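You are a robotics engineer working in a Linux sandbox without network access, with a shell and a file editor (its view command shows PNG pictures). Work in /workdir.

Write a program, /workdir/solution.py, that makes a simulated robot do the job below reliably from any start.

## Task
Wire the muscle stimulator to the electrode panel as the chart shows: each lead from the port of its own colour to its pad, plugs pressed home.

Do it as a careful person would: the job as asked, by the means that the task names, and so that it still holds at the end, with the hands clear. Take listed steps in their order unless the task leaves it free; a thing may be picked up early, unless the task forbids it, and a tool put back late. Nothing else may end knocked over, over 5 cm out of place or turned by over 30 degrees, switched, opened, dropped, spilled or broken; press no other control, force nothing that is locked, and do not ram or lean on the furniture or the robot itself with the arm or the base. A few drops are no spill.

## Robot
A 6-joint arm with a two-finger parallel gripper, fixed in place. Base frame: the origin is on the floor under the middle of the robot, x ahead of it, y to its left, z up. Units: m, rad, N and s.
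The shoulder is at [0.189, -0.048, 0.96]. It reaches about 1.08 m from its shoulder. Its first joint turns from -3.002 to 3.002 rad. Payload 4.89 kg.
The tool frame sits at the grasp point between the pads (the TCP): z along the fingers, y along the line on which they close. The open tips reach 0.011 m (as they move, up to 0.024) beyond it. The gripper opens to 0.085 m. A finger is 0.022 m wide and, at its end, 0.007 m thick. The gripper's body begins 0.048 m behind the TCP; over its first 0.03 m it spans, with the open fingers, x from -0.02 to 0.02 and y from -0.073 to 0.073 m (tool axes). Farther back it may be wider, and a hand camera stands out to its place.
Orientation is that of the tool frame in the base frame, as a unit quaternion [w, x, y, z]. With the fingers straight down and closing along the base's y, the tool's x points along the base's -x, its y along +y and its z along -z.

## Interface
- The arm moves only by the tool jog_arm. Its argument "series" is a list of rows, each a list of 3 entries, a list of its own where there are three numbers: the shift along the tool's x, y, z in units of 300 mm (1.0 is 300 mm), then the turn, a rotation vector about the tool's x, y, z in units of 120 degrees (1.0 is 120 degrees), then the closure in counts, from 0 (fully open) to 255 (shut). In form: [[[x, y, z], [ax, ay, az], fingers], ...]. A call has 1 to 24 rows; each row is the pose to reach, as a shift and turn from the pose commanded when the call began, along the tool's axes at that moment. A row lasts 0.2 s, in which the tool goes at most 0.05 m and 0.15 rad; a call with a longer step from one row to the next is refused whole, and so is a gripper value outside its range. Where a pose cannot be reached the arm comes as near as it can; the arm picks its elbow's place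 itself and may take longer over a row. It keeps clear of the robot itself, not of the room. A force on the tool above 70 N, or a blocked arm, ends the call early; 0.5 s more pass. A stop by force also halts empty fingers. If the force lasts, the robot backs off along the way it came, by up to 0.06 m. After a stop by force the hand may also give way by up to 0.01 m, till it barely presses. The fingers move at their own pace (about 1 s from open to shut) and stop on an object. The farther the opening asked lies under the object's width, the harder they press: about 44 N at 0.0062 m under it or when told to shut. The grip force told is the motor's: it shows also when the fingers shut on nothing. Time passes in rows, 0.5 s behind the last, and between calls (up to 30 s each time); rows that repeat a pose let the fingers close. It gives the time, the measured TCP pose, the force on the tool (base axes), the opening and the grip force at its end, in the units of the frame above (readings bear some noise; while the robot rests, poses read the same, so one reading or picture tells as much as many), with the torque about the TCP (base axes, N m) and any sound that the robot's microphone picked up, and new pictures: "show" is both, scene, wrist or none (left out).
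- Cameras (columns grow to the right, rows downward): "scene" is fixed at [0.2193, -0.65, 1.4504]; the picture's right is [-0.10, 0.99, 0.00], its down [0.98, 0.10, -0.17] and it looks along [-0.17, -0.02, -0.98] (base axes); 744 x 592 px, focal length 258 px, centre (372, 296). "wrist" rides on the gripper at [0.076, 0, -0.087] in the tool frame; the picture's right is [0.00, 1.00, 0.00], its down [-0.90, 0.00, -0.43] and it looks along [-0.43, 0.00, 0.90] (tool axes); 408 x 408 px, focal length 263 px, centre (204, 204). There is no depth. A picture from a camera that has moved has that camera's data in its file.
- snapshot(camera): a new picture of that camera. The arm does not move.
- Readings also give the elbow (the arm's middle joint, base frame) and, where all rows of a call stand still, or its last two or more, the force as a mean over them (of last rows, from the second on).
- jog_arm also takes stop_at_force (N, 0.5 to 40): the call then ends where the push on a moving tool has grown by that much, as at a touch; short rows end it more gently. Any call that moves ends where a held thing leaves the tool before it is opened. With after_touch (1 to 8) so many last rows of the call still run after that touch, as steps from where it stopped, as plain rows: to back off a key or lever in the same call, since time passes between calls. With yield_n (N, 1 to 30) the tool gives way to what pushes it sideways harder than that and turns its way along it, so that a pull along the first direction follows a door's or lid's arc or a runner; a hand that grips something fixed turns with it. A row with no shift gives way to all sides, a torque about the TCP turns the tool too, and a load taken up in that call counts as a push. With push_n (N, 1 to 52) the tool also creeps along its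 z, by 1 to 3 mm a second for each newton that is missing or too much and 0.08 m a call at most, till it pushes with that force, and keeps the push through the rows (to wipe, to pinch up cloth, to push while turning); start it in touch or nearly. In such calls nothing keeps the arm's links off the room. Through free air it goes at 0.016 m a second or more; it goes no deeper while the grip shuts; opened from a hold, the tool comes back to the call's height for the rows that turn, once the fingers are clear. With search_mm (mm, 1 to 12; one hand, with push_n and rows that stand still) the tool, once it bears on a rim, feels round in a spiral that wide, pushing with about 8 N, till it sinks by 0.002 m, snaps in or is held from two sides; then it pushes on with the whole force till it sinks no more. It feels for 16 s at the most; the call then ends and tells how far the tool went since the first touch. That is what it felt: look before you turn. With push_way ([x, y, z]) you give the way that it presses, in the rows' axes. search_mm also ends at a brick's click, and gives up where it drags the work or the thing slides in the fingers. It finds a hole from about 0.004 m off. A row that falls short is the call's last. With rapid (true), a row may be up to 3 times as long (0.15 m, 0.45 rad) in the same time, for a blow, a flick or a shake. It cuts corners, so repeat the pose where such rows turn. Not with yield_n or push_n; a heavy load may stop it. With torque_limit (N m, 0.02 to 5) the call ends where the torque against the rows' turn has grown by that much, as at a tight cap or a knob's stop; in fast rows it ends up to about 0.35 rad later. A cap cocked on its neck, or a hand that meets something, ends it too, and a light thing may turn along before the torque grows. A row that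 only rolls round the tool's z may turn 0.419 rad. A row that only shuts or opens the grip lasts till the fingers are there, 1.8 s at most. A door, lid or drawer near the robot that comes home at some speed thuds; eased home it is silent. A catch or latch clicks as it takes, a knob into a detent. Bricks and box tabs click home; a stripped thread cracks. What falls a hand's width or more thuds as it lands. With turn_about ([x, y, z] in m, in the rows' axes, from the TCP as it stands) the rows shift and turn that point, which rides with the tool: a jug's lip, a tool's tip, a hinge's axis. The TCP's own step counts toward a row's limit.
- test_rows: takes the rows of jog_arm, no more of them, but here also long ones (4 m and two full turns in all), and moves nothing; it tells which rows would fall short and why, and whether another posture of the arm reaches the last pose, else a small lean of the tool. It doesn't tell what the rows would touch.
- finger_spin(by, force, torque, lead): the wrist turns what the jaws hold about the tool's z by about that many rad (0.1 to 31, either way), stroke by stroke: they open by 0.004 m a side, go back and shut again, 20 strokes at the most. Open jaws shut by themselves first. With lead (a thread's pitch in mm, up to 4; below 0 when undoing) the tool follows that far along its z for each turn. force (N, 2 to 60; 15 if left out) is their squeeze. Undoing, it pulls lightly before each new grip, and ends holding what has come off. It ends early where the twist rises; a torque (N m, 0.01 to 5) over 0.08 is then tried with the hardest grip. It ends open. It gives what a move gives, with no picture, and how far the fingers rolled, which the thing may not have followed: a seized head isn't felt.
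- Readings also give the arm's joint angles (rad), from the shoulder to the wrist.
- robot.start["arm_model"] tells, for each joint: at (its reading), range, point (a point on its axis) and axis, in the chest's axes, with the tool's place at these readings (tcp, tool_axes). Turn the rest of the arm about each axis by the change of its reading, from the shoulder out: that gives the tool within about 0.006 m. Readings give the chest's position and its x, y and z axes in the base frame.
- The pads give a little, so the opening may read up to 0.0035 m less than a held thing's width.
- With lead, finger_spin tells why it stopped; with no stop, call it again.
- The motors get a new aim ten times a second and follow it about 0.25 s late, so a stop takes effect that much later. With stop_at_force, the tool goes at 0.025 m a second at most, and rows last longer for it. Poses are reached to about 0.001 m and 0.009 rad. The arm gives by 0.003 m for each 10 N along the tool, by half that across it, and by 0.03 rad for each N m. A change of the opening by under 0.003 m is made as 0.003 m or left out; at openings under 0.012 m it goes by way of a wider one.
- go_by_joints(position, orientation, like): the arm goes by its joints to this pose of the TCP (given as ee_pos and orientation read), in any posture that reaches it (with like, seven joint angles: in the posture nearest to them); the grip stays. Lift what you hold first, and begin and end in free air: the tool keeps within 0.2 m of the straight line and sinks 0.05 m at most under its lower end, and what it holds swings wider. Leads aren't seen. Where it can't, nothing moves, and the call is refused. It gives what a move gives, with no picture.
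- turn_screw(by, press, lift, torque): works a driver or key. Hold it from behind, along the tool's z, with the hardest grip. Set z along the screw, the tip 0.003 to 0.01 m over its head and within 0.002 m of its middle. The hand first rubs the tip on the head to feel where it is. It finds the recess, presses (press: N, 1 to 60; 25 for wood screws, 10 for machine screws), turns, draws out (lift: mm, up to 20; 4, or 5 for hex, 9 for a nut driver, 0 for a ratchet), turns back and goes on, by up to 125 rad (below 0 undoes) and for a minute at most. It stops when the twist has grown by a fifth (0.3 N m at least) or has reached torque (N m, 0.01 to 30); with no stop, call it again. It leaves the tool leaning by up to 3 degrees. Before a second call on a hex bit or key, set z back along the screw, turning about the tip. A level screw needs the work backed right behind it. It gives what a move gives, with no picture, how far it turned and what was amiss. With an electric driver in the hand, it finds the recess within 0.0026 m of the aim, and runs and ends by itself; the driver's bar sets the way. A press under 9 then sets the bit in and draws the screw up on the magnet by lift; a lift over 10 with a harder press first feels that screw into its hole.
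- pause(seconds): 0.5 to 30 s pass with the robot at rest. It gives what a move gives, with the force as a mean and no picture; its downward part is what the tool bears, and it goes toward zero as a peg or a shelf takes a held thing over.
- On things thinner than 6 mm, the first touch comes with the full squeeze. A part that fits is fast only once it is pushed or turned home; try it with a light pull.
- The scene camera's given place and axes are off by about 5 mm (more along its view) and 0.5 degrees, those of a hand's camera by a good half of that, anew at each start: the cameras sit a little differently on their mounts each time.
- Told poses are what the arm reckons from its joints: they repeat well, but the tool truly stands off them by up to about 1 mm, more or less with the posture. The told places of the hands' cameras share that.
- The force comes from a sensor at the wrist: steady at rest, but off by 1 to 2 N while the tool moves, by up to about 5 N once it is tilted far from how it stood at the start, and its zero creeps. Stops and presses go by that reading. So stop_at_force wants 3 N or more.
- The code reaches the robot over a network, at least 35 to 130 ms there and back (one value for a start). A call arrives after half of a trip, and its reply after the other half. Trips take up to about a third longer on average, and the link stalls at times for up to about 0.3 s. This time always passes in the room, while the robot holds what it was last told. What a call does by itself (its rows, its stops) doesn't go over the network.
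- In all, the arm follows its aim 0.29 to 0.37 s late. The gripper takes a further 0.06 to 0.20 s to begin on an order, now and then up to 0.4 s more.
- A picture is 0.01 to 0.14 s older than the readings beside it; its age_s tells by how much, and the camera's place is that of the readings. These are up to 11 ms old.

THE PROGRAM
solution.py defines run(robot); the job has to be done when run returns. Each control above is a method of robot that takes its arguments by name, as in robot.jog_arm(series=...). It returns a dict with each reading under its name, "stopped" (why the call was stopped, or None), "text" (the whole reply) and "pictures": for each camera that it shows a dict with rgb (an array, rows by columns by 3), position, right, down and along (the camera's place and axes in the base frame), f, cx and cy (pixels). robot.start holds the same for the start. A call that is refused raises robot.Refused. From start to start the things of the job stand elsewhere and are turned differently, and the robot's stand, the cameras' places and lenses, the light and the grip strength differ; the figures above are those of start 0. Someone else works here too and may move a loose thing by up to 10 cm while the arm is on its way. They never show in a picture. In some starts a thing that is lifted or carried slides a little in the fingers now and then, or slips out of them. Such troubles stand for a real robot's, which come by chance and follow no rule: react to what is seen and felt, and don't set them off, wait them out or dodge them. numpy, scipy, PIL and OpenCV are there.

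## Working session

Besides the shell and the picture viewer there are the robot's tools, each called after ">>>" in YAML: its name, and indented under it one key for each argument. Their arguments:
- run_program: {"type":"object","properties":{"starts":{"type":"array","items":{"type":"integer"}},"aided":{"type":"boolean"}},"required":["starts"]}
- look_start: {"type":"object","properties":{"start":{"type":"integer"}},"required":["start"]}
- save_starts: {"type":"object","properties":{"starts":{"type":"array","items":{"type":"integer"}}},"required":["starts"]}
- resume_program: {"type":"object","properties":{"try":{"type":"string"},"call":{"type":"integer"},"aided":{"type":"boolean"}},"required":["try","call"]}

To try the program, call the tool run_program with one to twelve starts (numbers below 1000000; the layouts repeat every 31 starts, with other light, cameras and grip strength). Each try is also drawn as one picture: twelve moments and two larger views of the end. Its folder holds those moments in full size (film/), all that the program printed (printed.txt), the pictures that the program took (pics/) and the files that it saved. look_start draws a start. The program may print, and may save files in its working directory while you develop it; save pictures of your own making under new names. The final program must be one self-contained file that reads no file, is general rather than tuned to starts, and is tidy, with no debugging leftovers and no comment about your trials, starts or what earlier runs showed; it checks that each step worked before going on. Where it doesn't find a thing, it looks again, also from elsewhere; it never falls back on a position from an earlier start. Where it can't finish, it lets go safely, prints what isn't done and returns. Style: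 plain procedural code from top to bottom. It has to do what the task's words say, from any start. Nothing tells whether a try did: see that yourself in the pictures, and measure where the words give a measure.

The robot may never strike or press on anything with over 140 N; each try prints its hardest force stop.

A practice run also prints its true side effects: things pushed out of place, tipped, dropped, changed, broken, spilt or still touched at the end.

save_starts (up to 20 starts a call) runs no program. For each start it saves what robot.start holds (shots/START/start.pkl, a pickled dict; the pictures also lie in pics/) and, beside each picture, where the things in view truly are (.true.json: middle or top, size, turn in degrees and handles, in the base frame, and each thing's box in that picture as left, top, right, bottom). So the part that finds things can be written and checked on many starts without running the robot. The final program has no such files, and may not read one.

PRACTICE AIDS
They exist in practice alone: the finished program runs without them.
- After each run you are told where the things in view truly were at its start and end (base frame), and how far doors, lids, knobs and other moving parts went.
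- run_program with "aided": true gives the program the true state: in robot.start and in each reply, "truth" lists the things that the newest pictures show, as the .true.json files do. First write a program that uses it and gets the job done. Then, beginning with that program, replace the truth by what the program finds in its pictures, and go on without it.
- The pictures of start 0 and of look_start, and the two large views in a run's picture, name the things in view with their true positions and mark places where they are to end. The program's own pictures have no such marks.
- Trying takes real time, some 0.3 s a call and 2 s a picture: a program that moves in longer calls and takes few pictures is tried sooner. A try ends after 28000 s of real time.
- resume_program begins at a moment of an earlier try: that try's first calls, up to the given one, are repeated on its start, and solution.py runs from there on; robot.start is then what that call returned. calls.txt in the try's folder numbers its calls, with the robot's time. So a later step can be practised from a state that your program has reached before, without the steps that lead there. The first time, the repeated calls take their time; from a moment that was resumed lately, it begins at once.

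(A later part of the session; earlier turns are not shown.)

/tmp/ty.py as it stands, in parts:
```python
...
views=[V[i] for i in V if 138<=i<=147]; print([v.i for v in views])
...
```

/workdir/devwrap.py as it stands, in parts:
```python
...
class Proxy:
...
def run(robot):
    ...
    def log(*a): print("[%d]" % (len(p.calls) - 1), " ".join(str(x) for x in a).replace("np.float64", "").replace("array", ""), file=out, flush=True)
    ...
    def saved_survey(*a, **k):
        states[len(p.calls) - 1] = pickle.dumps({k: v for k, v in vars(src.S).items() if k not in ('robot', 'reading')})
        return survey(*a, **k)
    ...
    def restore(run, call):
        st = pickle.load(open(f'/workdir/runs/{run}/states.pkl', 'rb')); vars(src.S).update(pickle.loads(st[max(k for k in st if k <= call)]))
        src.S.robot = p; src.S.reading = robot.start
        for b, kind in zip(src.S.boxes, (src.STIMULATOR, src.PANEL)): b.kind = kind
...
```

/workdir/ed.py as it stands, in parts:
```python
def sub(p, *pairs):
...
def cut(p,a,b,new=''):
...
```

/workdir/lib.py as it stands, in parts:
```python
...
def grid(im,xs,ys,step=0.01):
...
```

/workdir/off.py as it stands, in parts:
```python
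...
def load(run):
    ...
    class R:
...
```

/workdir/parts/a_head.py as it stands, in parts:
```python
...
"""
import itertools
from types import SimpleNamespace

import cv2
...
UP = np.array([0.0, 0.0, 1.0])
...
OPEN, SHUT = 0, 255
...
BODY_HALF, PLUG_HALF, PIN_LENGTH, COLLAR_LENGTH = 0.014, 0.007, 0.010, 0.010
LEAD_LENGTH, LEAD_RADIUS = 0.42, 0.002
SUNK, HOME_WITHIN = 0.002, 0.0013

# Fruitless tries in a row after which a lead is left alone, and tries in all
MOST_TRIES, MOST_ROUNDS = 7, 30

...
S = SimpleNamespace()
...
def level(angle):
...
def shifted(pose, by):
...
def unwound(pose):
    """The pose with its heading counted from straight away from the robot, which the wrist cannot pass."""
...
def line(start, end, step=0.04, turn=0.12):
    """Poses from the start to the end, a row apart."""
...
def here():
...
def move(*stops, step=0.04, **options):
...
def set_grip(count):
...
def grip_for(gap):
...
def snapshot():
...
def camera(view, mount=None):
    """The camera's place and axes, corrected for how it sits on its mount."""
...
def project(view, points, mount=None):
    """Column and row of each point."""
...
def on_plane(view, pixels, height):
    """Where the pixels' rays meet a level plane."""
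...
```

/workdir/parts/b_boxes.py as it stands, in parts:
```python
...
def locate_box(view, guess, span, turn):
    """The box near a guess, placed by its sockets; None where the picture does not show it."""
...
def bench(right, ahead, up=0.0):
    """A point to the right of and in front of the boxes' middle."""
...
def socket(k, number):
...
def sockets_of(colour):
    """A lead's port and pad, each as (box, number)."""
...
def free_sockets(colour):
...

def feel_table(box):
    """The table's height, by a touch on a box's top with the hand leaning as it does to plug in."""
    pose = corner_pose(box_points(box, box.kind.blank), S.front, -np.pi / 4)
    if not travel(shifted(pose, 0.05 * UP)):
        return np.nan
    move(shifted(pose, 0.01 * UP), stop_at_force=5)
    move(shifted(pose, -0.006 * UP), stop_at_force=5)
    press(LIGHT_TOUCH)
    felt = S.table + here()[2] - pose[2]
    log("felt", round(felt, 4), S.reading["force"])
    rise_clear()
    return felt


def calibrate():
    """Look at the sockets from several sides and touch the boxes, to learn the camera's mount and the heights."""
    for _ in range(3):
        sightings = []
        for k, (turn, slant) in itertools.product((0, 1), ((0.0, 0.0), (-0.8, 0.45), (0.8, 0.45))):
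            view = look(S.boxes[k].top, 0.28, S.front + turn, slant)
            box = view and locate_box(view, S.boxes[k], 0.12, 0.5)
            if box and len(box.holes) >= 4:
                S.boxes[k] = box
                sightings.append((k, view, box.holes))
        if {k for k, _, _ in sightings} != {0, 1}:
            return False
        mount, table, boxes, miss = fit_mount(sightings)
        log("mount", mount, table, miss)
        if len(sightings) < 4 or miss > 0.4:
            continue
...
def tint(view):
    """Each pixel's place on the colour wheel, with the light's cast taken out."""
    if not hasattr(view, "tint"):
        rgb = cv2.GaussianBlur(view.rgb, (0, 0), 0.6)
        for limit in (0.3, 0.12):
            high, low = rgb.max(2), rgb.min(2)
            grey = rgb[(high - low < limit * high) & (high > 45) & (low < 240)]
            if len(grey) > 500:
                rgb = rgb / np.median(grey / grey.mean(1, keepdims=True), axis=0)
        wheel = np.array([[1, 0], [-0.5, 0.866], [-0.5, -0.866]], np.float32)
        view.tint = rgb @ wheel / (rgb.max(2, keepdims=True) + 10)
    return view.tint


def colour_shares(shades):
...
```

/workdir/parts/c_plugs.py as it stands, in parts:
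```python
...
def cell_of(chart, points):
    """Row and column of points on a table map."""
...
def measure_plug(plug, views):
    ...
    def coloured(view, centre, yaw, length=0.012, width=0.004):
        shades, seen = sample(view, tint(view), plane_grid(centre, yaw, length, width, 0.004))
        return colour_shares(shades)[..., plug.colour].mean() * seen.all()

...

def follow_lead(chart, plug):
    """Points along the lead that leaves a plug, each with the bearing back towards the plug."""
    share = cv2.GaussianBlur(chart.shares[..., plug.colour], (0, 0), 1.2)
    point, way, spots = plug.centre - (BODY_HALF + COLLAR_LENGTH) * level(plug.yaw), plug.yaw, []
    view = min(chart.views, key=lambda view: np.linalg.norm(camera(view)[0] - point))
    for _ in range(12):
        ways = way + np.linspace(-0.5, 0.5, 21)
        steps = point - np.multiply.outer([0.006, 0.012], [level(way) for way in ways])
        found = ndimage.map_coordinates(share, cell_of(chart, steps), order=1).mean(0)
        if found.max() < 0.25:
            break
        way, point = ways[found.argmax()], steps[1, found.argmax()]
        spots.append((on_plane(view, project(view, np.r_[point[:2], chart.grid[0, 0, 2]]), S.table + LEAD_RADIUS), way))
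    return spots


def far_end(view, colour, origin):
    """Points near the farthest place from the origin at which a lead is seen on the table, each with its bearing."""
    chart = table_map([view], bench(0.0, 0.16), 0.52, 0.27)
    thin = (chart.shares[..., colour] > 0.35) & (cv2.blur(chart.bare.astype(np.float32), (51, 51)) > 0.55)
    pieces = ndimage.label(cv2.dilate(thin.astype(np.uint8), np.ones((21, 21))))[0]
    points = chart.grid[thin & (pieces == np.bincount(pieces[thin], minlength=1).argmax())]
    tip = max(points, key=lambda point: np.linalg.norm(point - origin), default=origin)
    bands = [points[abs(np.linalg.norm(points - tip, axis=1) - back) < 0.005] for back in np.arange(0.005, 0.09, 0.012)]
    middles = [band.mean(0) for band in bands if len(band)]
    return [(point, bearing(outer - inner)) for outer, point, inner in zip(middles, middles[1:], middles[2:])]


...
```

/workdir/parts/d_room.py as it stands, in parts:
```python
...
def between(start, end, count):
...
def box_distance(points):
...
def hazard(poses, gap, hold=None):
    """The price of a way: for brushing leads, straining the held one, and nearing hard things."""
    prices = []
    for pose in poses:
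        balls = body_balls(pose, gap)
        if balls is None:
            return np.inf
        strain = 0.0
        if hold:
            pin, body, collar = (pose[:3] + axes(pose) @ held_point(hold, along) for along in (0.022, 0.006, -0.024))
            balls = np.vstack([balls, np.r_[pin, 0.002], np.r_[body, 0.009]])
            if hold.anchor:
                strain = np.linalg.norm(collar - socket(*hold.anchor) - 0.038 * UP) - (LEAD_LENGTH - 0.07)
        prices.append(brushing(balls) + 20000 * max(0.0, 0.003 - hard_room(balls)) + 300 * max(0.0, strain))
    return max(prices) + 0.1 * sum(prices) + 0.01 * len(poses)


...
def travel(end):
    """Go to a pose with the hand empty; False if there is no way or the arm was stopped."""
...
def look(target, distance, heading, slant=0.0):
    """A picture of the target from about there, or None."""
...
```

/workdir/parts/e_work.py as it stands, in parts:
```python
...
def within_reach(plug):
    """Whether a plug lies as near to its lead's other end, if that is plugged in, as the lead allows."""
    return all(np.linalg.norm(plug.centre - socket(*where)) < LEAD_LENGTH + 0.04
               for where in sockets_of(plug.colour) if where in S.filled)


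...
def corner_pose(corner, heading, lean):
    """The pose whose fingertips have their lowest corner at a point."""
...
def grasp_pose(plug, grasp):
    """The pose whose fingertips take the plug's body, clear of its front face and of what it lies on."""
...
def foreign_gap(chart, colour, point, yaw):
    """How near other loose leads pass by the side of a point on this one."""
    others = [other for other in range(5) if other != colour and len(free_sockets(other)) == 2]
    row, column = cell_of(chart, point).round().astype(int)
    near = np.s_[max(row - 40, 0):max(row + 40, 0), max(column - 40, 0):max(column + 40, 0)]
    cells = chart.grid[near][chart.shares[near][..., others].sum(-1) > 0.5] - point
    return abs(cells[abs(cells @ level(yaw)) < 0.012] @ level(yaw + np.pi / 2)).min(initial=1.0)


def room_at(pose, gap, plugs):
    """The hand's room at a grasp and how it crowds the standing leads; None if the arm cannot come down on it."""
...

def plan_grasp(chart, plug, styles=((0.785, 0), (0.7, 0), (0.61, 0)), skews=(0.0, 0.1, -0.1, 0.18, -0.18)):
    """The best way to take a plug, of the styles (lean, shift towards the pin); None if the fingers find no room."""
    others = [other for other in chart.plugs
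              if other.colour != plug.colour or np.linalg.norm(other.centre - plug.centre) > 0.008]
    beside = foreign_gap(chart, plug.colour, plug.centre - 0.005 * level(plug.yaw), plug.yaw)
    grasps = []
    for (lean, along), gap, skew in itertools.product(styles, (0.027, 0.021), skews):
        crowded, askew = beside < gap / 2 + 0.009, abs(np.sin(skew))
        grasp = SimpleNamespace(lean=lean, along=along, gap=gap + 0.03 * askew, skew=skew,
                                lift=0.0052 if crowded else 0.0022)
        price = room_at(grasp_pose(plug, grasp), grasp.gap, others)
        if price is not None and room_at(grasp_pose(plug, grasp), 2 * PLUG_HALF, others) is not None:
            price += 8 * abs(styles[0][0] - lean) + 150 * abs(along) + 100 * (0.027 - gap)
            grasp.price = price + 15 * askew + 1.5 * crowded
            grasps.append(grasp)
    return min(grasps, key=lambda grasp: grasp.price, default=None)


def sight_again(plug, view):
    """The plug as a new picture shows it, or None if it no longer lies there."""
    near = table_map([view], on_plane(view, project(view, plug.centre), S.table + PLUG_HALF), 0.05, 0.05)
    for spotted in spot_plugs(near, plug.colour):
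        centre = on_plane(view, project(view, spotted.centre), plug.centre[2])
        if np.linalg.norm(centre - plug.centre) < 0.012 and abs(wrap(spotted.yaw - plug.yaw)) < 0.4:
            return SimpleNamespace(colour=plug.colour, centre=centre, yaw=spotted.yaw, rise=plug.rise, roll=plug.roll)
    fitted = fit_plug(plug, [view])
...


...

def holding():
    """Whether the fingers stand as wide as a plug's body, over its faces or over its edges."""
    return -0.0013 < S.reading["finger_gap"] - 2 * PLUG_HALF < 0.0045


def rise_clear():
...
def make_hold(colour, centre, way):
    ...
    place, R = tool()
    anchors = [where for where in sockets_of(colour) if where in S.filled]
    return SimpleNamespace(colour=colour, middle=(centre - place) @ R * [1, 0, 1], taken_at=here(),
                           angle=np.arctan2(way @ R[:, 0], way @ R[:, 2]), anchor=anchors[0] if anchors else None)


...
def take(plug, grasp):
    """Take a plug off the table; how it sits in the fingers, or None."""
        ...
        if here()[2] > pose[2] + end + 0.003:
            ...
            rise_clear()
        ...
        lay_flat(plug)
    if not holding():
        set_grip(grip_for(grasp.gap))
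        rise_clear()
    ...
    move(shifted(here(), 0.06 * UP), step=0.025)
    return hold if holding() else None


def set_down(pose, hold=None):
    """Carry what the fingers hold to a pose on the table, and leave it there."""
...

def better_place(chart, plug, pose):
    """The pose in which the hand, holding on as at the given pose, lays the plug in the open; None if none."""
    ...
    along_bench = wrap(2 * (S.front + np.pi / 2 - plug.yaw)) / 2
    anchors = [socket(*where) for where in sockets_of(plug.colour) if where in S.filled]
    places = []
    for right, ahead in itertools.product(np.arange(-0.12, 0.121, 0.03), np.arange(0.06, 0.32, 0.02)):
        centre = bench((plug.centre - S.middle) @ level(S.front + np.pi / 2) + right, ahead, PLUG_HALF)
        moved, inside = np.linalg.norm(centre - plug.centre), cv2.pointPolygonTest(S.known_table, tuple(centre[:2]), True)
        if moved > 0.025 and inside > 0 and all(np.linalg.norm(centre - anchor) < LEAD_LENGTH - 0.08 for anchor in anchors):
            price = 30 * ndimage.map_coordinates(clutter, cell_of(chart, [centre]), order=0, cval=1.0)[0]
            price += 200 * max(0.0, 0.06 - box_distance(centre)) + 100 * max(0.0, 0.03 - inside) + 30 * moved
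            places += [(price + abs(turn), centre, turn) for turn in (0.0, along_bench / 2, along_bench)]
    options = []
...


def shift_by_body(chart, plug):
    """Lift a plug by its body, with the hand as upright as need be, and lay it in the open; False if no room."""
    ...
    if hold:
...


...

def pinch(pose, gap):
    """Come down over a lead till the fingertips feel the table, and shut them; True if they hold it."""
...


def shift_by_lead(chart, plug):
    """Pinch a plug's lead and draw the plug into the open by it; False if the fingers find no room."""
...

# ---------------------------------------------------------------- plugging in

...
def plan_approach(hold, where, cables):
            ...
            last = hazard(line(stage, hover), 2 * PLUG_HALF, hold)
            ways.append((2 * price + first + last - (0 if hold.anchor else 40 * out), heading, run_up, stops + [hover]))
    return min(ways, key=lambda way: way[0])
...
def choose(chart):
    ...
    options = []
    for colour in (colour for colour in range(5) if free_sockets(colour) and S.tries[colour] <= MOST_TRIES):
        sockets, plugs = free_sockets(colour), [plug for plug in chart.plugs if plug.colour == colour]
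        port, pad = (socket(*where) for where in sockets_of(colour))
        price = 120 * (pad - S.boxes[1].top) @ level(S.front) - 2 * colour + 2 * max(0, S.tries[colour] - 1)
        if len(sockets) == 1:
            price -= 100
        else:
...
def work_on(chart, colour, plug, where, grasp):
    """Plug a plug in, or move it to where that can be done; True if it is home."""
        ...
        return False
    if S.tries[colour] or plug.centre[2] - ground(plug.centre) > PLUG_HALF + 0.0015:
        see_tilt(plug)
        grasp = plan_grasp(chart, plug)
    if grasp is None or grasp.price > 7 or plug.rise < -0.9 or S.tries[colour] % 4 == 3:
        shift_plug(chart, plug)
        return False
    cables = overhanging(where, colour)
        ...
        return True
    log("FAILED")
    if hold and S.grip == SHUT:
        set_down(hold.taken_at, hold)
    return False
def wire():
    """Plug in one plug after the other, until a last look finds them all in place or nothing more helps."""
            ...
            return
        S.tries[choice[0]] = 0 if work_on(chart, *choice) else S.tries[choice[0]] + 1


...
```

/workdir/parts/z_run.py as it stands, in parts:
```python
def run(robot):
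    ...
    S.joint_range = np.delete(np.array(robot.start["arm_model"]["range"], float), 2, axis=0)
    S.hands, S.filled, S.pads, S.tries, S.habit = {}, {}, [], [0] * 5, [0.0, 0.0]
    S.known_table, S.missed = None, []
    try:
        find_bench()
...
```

View /workdir/v/a.png

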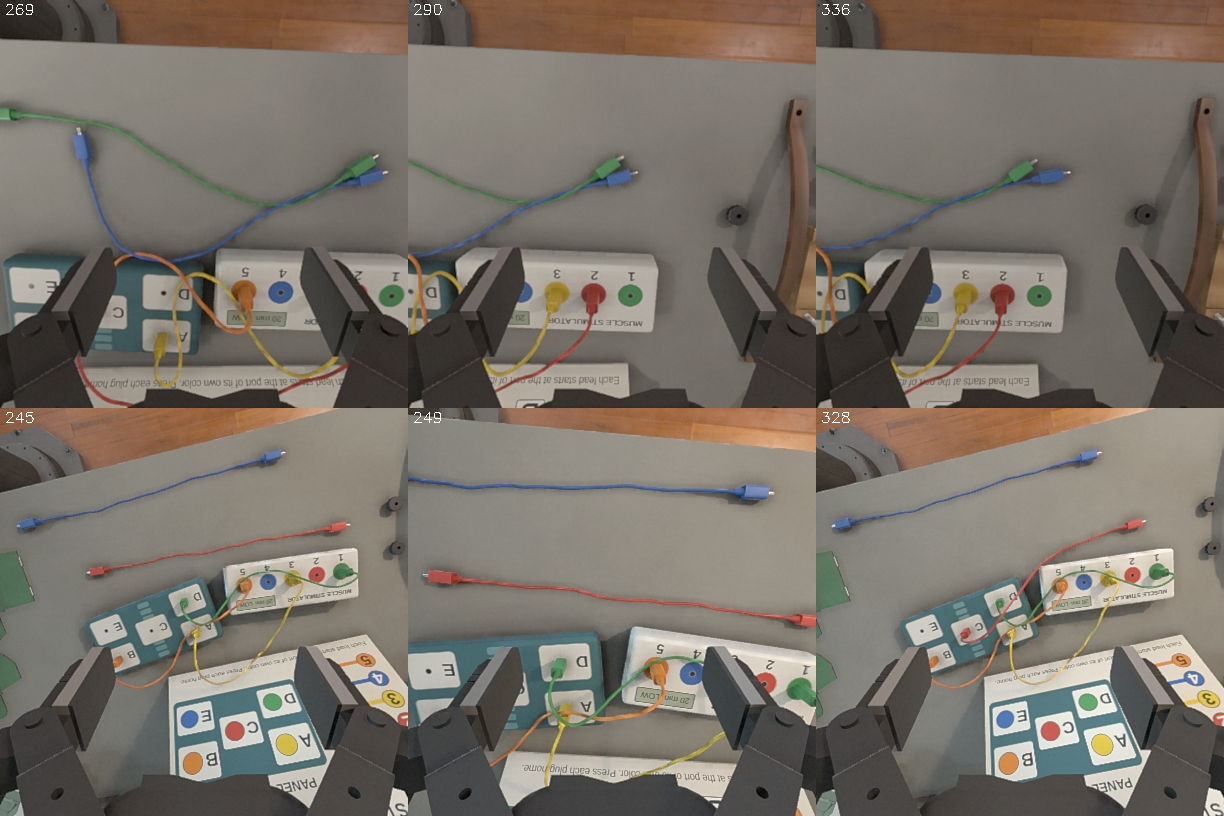

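```bash
cd /workdir && python3 - <<'E'
from ed import *
sub('a_head.py',
("LEAD_LENGTH, LEAD_RADIUS = 0.42, 0.002","LEAD_LENGTH, LEAD_RADIUS, PIN_WIDTH = 0.42, 0.002, 0.003"),
("""# Fruitless tries in a row after which a lead is left alone, and tries in all
MOST_TRIES, MOST_ROUNDS = 7, 30""","""# Fruitless tries in a row after which a lead is put off, after which it is given up, and tries in all
PUT_OFF, MOST_TRIES, MOST_ROUNDS = 6, 12, 45"""),
("import itertools\n","import itertools\nfrom collections import Counter\n"))
sub('b_boxes.py',
("""            box = view and locate_box(view, S.boxes[k], 0.12, 0.5)
            if box and len(box.holes) >= 4:""","""            guesses = [SimpleNamespace(kind=S.boxes[k].kind, top=S.boxes[k].top, yaw=S.boxes[k].yaw + flip)
                       for flip in (0, np.pi) if view]
            box = max(filter(None, (locate_box(view, guess, 0.12, 0.5) for guess in guesses)),
                      key=lambda box: box.score, default=None)
            if box and len(box.holes) >= 4:"""),
('''with the light's cast taken out."""''','''with the light's cast taken out and bleached colours restored."""'''),
("""        for limit in (0.3, 0.12):
""","""        bleached = np.clip((rgb.max(2, keepdims=True) - 240) / 12, 0, 1)
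        for limit in (0.3, 0.12):
"""),
("""        view.tint = rgb @ wheel / (rgb.max(2, keepdims=True) + 10)
""","""        view.tint = rgb @ wheel / (rgb.max(2, keepdims=True) + 10)
        strength = np.linalg.norm(view.tint, axis=-1, keepdims=True)
        view.tint *= 1 + bleached * np.interp(strength, [0.14, 0.24, 0.4, 0.65], [0, 1.2, 0.6, 0]).astype(np.float32)
"""))
sub('c_plugs.py',
("mean() * seen.all()","mean() * (seen.mean() > 0.75)"))
cut('c_plugs.py',"def follow_lead","def far_end",'''def follow_lead(chart, plug):
    """Points along the lead that leaves a plug, while it lies on the table, each with the bearing back to the plug."""
    share = cv2.GaussianBlur(chart.shares[..., plug.colour], (0, 0), 1.2)
    point, way, spots = plug.centre - (BODY_HALF + COLLAR_LENGTH) * level(plug.yaw), plug.yaw, []
    for _ in range(26):
        ways = way + np.linspace(-0.5, 0.5, 21)
        steps = point - np.multiply.outer([0.006, 0.012, 0.018, 0.024], [level(way) for way in ways])
        found = [0.5, 0.5, 0.2, 0.2] @ ndimage.map_coordinates(share, cell_of(chart, steps), order=1)
        way, point = ways[found.argmax()], steps[1, found.argmax()]
        if found.max() < 0.15 or spots and any(np.linalg.norm(point - end) < 0.18 for end in anchors(plug.colour)):
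            break
        view = min(chart.views, key=lambda view: np.linalg.norm(camera(view)[0] - point))
        pixel = project(view, np.r_[point[:2], chart.grid[0, 0, 2]])
        spots.append((on_plane(view, pixel, S.table + LEAD_RADIUS), way))
    return spots


''')
sub('b_boxes.py',
('''def feel_table(box):''','''def anchors(colour):
    """The places at which a lead is plugged in."""
    return [socket(*where) for where in sockets_of(colour) if where in S.filled]


def feel_table(box):'''))
sub('e_work.py',
("""    return all(np.linalg.norm(plug.centre - socket(*where)) < LEAD_LENGTH + 0.04
               for where in sockets_of(plug.colour) if where in S.filled)""",
"""    return all(np.linalg.norm(plug.centre - anchor) < LEAD_LENGTH + 0.04 for anchor in anchors(plug.colour))"""),
("""    others = [other for other in range(5) if other != colour and len(free_sockets(other)) == 2]
    row, column""","""    others = [other for other in range(5) if other != colour and free_sockets(other)]
    row, column"""),
("""def holding():
    \"\"\"Whether the fingers stand as wide as a plug's body, over its faces or over its edges.\"\"\"
    return -0.0013 < S.reading["finger_gap"] - 2 * PLUG_HALF < 0.0045""",
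"""def holding(width=2 * PLUG_HALF):
    \"\"\"Whether the fingers stand as wide as a plug's body, over its faces or over its edges, or as the part given.\"\"\"
    return -0.0013 < S.reading["finger_gap"] - width < 0.0045"""),
("""    if not holding():
        set_grip(grip_for(grasp.gap))""","""    if not holding(grasp.width):
        set_grip(grip_for(grasp.gap))"""),
("return hold if holding() else None","return hold if holding(grasp.width) else None"),
("""    anchors = [where for where in sockets_of(colour) if where in S.filled]
    return SimpleNamespace(colour=colour, middle=(centre - place) @ R * [1, 0, 1], taken_at=here(),
                           angle=np.arctan2(way @ R[:, 0], way @ R[:, 2]), anchor=anchors[0] if anchors else None)""",
"""    return SimpleNamespace(colour=colour, middle=(centre - place) @ R * [1, 0, 1], taken_at=here(),
                           angle=np.arctan2(way @ R[:, 0], way @ R[:, 2]), anchors=anchors(colour))"""),
("(0 if hold.anchor else 40 * out)","(0 if hold.anchors else 40 * out)"),
("""    anchors = [socket(*where) for where in sockets_of(plug.colour) if where in S.filled]
    places = []""","""    places = []"""),
("""        moved, inside = np.linalg.norm(centre - plug.centre), cv2.pointPolygonTest(S.known_table, tuple(centre[:2]), True)
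        if moved > 0.025 and inside > 0 and all(np.linalg.norm(centre - anchor) < LEAD_LENGTH - 0.08 for anchor in anchors):
            price = 30 * ndimage.map_coordinates(clutter, cell_of(chart, [centre]), order=0, cval=1.0)[0]
            price += 200 * max(0.0, 0.06 - box_distance(centre)) + 100 * max(0.0, 0.03 - inside) + 30 * moved
""","""        moved = np.linalg.norm(centre - plug.centre)
        if moved > 0.025 and on_table(centre) > 0 and overstretch(plug.colour, centre) == 0:
            price = 30 * ndimage.map_coordinates(clutter, cell_of(chart, [centre]), order=0, cval=1.0)[0]
            price += 200 * max(0.0, 0.06 - box_distance(centre)) + 100 * max(0.0, 0.03 - on_table(centre)) + 30 * moved
"""),
('''def better_place(''','''def on_table(point):
    """How far a point is within the part of the table on which things have been seen to lie."""
    return cv2.pointPolygonTest(S.known_table, tuple(point[:2]), True)


def overstretch(colour, point):
    """By how much a point is too far from where a lead is plugged in for its other plug to lie there at ease."""
    return sum(max(0.0, np.linalg.norm(point - anchor) - (LEAD_LENGTH - 0.08)) for anchor in anchors(colour))


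def better_place('''))
sub('d_room.py',
("""            if hold.anchor:
                strain = np.linalg.norm(collar - socket(*hold.anchor) - 0.038 * UP) - (LEAD_LENGTH - 0.07)
""","""            for anchor in hold.anchors:
                strain = np.linalg.norm(collar - anchor - 0.038 * UP) - (LEAD_LENGTH - 0.07)
"""))
cut('e_work.py',"def plan_grasp","def sight_again",'''def plan_grasp(chart, plug, styles=((0.785, 0), (0.7, 0), (0.61, 0)), skews=(0.0, 0.1, -0.1, 0.18, -0.18),
               gaps=(0.027, 0.021), width=2 * PLUG_HALF):
    """The best way to take a plug, of the styles (lean, shift towards the pin); None if the fingers find no room."""
    others = [other for other in chart.plugs
              if other.colour != plug.colour or np.linalg.norm(other.centre - plug.centre) > 0.008]
    grasps = []
    for (lean, along), gap, skew in itertools.product(styles, gaps, skews):
        beside = foreign_gap(chart, plug.colour, plug.centre + (along - 0.005) * level(plug.yaw), plug.yaw)
        crowded, askew = beside < gap / 2 + 0.009, abs(np.sin(skew))
        grasp = SimpleNamespace(lean=lean, along=along, gap=gap + 0.03 * askew, skew=skew, width=width,
                                lift=0.0052 if crowded else 0.0022)
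        price = room_at(grasp_pose(plug, grasp), grasp.gap, others)
        if price is not None and room_at(grasp_pose(plug, grasp), width, others) is not None:
            price += 8 * abs(styles[0][0] - lean) + 150 * abs(along) + 100 * (gaps[0] - gap)
            grasp.price = price + 15 * askew + 1.5 * crowded
            grasps.append(grasp)
    return min(grasps, key=lambda grasp: grasp.price, default=None)


''')
cut('e_work.py',"def shift_by_body","def pinch(",'''def plan_body_lift(chart, plug):
    """A grasp on a plug's body with the hand as upright as need be, or None."""
    styles = (0.01, 0), (0.01, 0.014), (0.01, -0.014), (0.35, 0), (0.7, 0)
    return plan_grasp(chart, plug, styles, (0.0, 0.2, -0.2, np.pi, np.pi + 0.2, np.pi - 0.2))


def plan_pin_lift(chart, plug):
    """A grasp on a plug's pin, for one that lies side by side with another, or None."""
    return plan_grasp(chart, plug, [(0.01, 0.028)], (0.0, np.pi), [0.0125], PIN_WIDTH) if abs(plug.rise) < 0.2 else None


def lift_aside(chart, plug, grasp):
    """Lift a plug and lay it in the open."""
    hold = take(plug, grasp)
    if hold:
        place = better_place(chart, plug, hold.taken_at)
        set_down(hold.taken_at if place is None else place, hold)


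def plan_pinch(chart, colour, spots, gap):
    """The best way to pinch a lead on its own at one of the spots, an early one if may be; None if there is no room."""
    options = []
    for count, (point, way) in enumerate(spots):
        beside = foreign_gap(chart, colour, point, way)
        for skew, flip, lean in itertools.product((0.0, 0.4, -0.4), (0.0, np.pi), (0.0, 0.3, 0.6)):
            pose = corner_pose(np.r_[point[:2], S.table + 0.001], way + skew + flip, lean)
            price = room_at(pose, gap + 0.002, chart.plugs) if beside > gap / 2 + 0.002 else None
            if price is not None:
                price += 400 * max(0.0, gap - beside) + min(abs(count - 1), 4) + 0.1 * count + 5 * abs(skew) + 3 * lean
                options.append(SimpleNamespace(price=price, pose=pose, gap=gap, way=way, near=count < 4))
    return min(options, key=lambda option: option.price, default=None)


def plan_draw(chart, plug):
    """A pinch on a plug's lead, or None."""
    return plan_pinch(chart, plug.colour, follow_lead(chart, plug), 0.02)


''')
cut('e_work.py',"def shift_by_lead","# ---------------------------------------------------------------- plugging in",'''def draw_aside(chart, plug, plan):
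    """Pinch a plug's lead; close behind the plug, carry it into the open, and from farther off, tow it that way."""
    def openness(turn):
        end = shifted(pose, -0.07 * level(plan.way + turn))
        room = min(box_distance(end[:3]), 0.1) + 3 * min(on_table(end), 0.03) - 0.01 * abs(turn)
        return room - (room_at(end, 0.024, chart.plugs) is None)

    if pinch(plan.pose, plan.gap):
        pose = here()
        move(shifted(pose, 0.02 * UP))
        place = better_place(chart, plug, pose) if plan.near else None
        turn = max(np.linspace(-1, 1, 7), key=openness)
        set_down(shifted(pose, -0.07 * level(plan.way + turn)) if place is None else place)


def haul_in(chart, colour):
    """Lift a lead by its far end and draw it in, to bring back a plug that is out of sight, as over the table's edge."""
    origin = (anchors(colour) or [S.middle])[0]
    spots = far_end(chart.views[0], colour, origin)
    view = spots and look(spots[0][0], 0.3, S.front)
    plan = view and plan_pinch(chart, colour, far_end(view, colour, origin), 0.03)
    log("HAUL", colour, spots[:1], plan)
    if plan and pinch(plan.pose, plan.gap):
        pose = here()
        inward = bench(0.7 * (pose[:3] - S.middle) @ level(S.front + np.pi / 2), 0.14) - np.r_[pose[:2], S.table]
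        move(shifted(pose, 0.12 * UP + 0.25 * inward), shifted(pose, 0.1 * UP + 0.6 * inward), step=0.015)
        set_down(shifted(pose, inward + 0.01 * UP))


def plan_slide(chart, plug):
    """A pose with the shut fingertips on a plug's top, or None."""
    others = [other for other in chart.plugs if other is not plug]
    options = []
    for turn, aside in itertools.product(np.arange(4) * np.pi / 2, (0.0, 0.004, -0.004, 0.008, -0.008)):
        tip = plug.centre + aside * level(plug.yaw + np.pi / 2) + PLUG_HALF * UP
        pose = corner_pose(tip, plug.yaw + turn, 0.0)
        price = room_at(pose, 0.0, others)
        if price is not None:
            price += 300 * abs(aside) + 600 * max(0.0, abs(aside * np.cos(turn)) - 0.004)
            options.append(SimpleNamespace(price=10 + price / 2, pose=pose))
    return min(options, key=lambda option: option.price, default=None)


def slide_aside(chart, plug, plan):
    """Slide a plug slowly towards the open with the fingertips on its top."""
    def crowding(way):
        path = plug.centre + np.outer([0.01, 0.02, 0.035], level(way))
        near = sum(np.clip(0.04 - np.linalg.norm(path - other.centre, axis=1), 0, None)
                   for other in chart.plugs if other is not plug)
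        price = 300 * (near + 2 * np.clip(0.05 - box_distance(path), 0, None)).sum() + 3 * abs(np.sin(way - plug.yaw))
        price += 200 * overstretch(plug.colour, path[-1])
        return price + hazard(line(pose, shifted(pose, path[-1] - plug.centre), 0.01), 0.0)

    pose = plan.pose
    way = min(np.arange(0, 2 * np.pi, 0.3), key=crowding)
    set_grip(grip_for(0.03))
    if not travel(shifted(pose, 0.08 * UP)):
        return
    view = snapshot()
    if box_distance(between(plug.centre, camera(view)[0], 40)).min() > 0.004 and sight_again(plug, view) is None:
        S.missed.append(plug)
        return
    set_grip(SHUT)
    move(shifted(pose, 0.04 * UP))
    move(shifted(pose, -0.004 * UP), stop_at_force=4)
    touched = here()[2]
    for _ in range(5):
        if abs(touched - pose[2]) > 0.008 or abs(here()[2] - touched) > 0.002:
            break
        move(shifted(here(), 0.007 * level(way)), step=0.0015, push_n=4, push_way=[0, 0, 1])
        log("dragged", here() - unwound(pose), S.reading["force"], S.reading["stopped"])
    rise_clear()


def shift_plug(chart, plug):
    """Move a plug that the leaning hand cannot get at, or one in its way, by the likeliest means not yet worn out."""
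    means = [(plan_body_lift, lift_aside), (plan_pin_lift, lift_aside), (plan_draw, draw_aside), (plan_slide, slide_aside)]
    options = []
    for near in (near for near in chart.plugs if np.linalg.norm(near.centre - plug.centre) < 0.04):
        for planner, mover in means:
            plan = planner(chart, near)
            log("means", near.colour, planner.__name__, plan and round(plan.price, 1))
            if plan:
                price = plan.price + 2 * (near is not plug) + 4 * S.shifts[near.colour, planner]
                options.append((price, near, planner, mover, plan))
    if options:
        _, near, planner, mover, plan = min(options, key=lambda option: option[0])
        log("shift", near.colour, planner.__name__, plan)
        S.shifts[near.colour, planner] += 1
        mover(chart, near, plan)


''')
sub('e_work.py',
("if free_sockets(colour) and S.tries[colour] <= MOST_TRIES):","if free_sockets(colour) and S.tries[colour] < MOST_TRIES):"),
("""- 2 * colour + 2 * max(0, S.tries[colour] - 1)
""","""- 2 * colour
        price += 2 * max(0, S.tries[colour] - 1) + 200 * (S.tries[colour] >= PUT_OFF)
"""),
("or plug.rise < -0.9 or S.tries[colour] % 4 == 3:\n        shift_plug(chart, plug)\n","or plug.rise < -0.9 or S.fumbles[colour] > 1:\n        S.fumbles[colour] = 0\n        shift_plug(chart, plug)\n"),
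("""    log("FAILED")
""","""    log("FAILED")
    S.fumbles[colour] += 1
"""),
("""        S.tries[choice[0]] = 0 if work_on(chart, *choice) else S.tries[choice[0]] + 1
""","""        colour = choice[0]
        S.tries[colour] += 1
        if work_on(chart, *choice):
            S.tries, S.shifts = [min(tries, PUT_OFF) for tries in S.tries], Counter()
            S.tries[colour] = S.fumbles[colour] = 0
"""),
("    if S.tries[colour] or plug.centre[2]","    if S.tries[colour] > 1 or plug.centre[2]"))
sub('z_run.py',
("""    S.hands, S.filled, S.pads, S.tries, S.habit = {}, {}, [], [0] * 5, [0.0, 0.0]
    S.known_table, S.missed = None, []
""","""    S.hands, S.filled, S.pads, S.habit, S.known_table = {}, {}, [], [0.0, 0.0], None
    S.tries, S.fumbles, S.shifts, S.missed = [0] * 5, [0] * 5, Counter(), []
"""))
E
sed -i "s/if k not in ('robot', 'reading')})/if k not in ('robot', 'reading', 'shifts')})/; s/        src.S.robot = p; src.S.reading = robot.start/        src.S.robot = p; src.S.reading = robot.start; src.S.shifts = src.Counter(); src.S.fumbles = [0] * 5/" devwrap.py; ./build.sh; python3 /tmp/ty.py | head -3; for r in 034_start110 034_start111 034_start117; do python3 -c "
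import pickle;print(sorted(pickle.load(open('runs/$r/states.pkl','rb'))))"; done
cat > exp_on.py <<'E'
restore("034_start110", 302); wire(); log("FILLED", len(S.filled))
E
```

```text
[141, 143, 145, 147]
[(array([ 0.4082, -0.3217,  0.7465]), np.float64(2.6705445287507943), np.float32(1.1549643))]
[{'name': 'yellow plug', 'centre': [0.74, -0.499, 0.799], 'size': [0.014, 0.014, 0.048], 'yaw': -89.0, 'tilt': 1, 'foot_top_z': [0.776, 0.823]}, {'name': 'yellow plug', 'centre': [0.406, -0.322, 0.748], 'size': [0.014, 0.014, 0.048], 'yaw': 63.0, 'tilt': 88, 'foot_top_z': [0.739, 0.758]}]
[30, 66, 82, 115, 153, 190, 228, 264, 302, 321, 340, 359, 378, 397, 416, 435, 453, 488, 504, 522, 540, 558, 577, 596, 619, 641]
[28, 64, 83, 116, 154, 188, 228, 262, 281, 304, 327, 350, 388, 422, 462, 481]
[30, 66, 97, 136, 170, 209, 242, 251, 262, 273, 284, 325, 344, 381, 420]
```

```bash
cd /workdir && ls && cat exp_on.py && wc -l parts/* && cat build.sh final.sh
```

```text
__pycache__
build.sh
clean.py
devwrap.py
ed.py
exp_on.py
faults.py
final.sh
lg.sh
lib.py
mont.py
mv.py
off.py
parts
pb.py
pics
res.py
runs
sh.py
shots
sl.py
solution.py
src.py
start0
t1.py
t2.py
t3.py
t4.py
t5.py
ti.py
tr.py
v
restore("034_start110", 302); wire(); log("FILLED", len(S.filled))
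  260 parts/a_head.py
  295 parts/b_boxes.py
  215 parts/c_plugs.py
  139 parts/d_room.py
  718 parts/e_work.py
   24 parts/z_run.py
 1651 total
#!/bin/bash
cd /workdir; cat parts/*.py > src.py; cp devwrap.py solution.py; python3 -c "import ast;ast.parse(open('src.py').read())"
#!/bin/bash
cd /workdir; cat parts/*.py | grep -v -E '^\s*(if [^:]*: )?log\(' > clean.py; python3 -c "import ast;ast.parse(open('clean.py').read())" && cp clean.py solution.py; grep -n 'log(' solution.py; awk 'length>120{print FILENAME": "FNR": "length}' solution.py; wc -l solution.py
```

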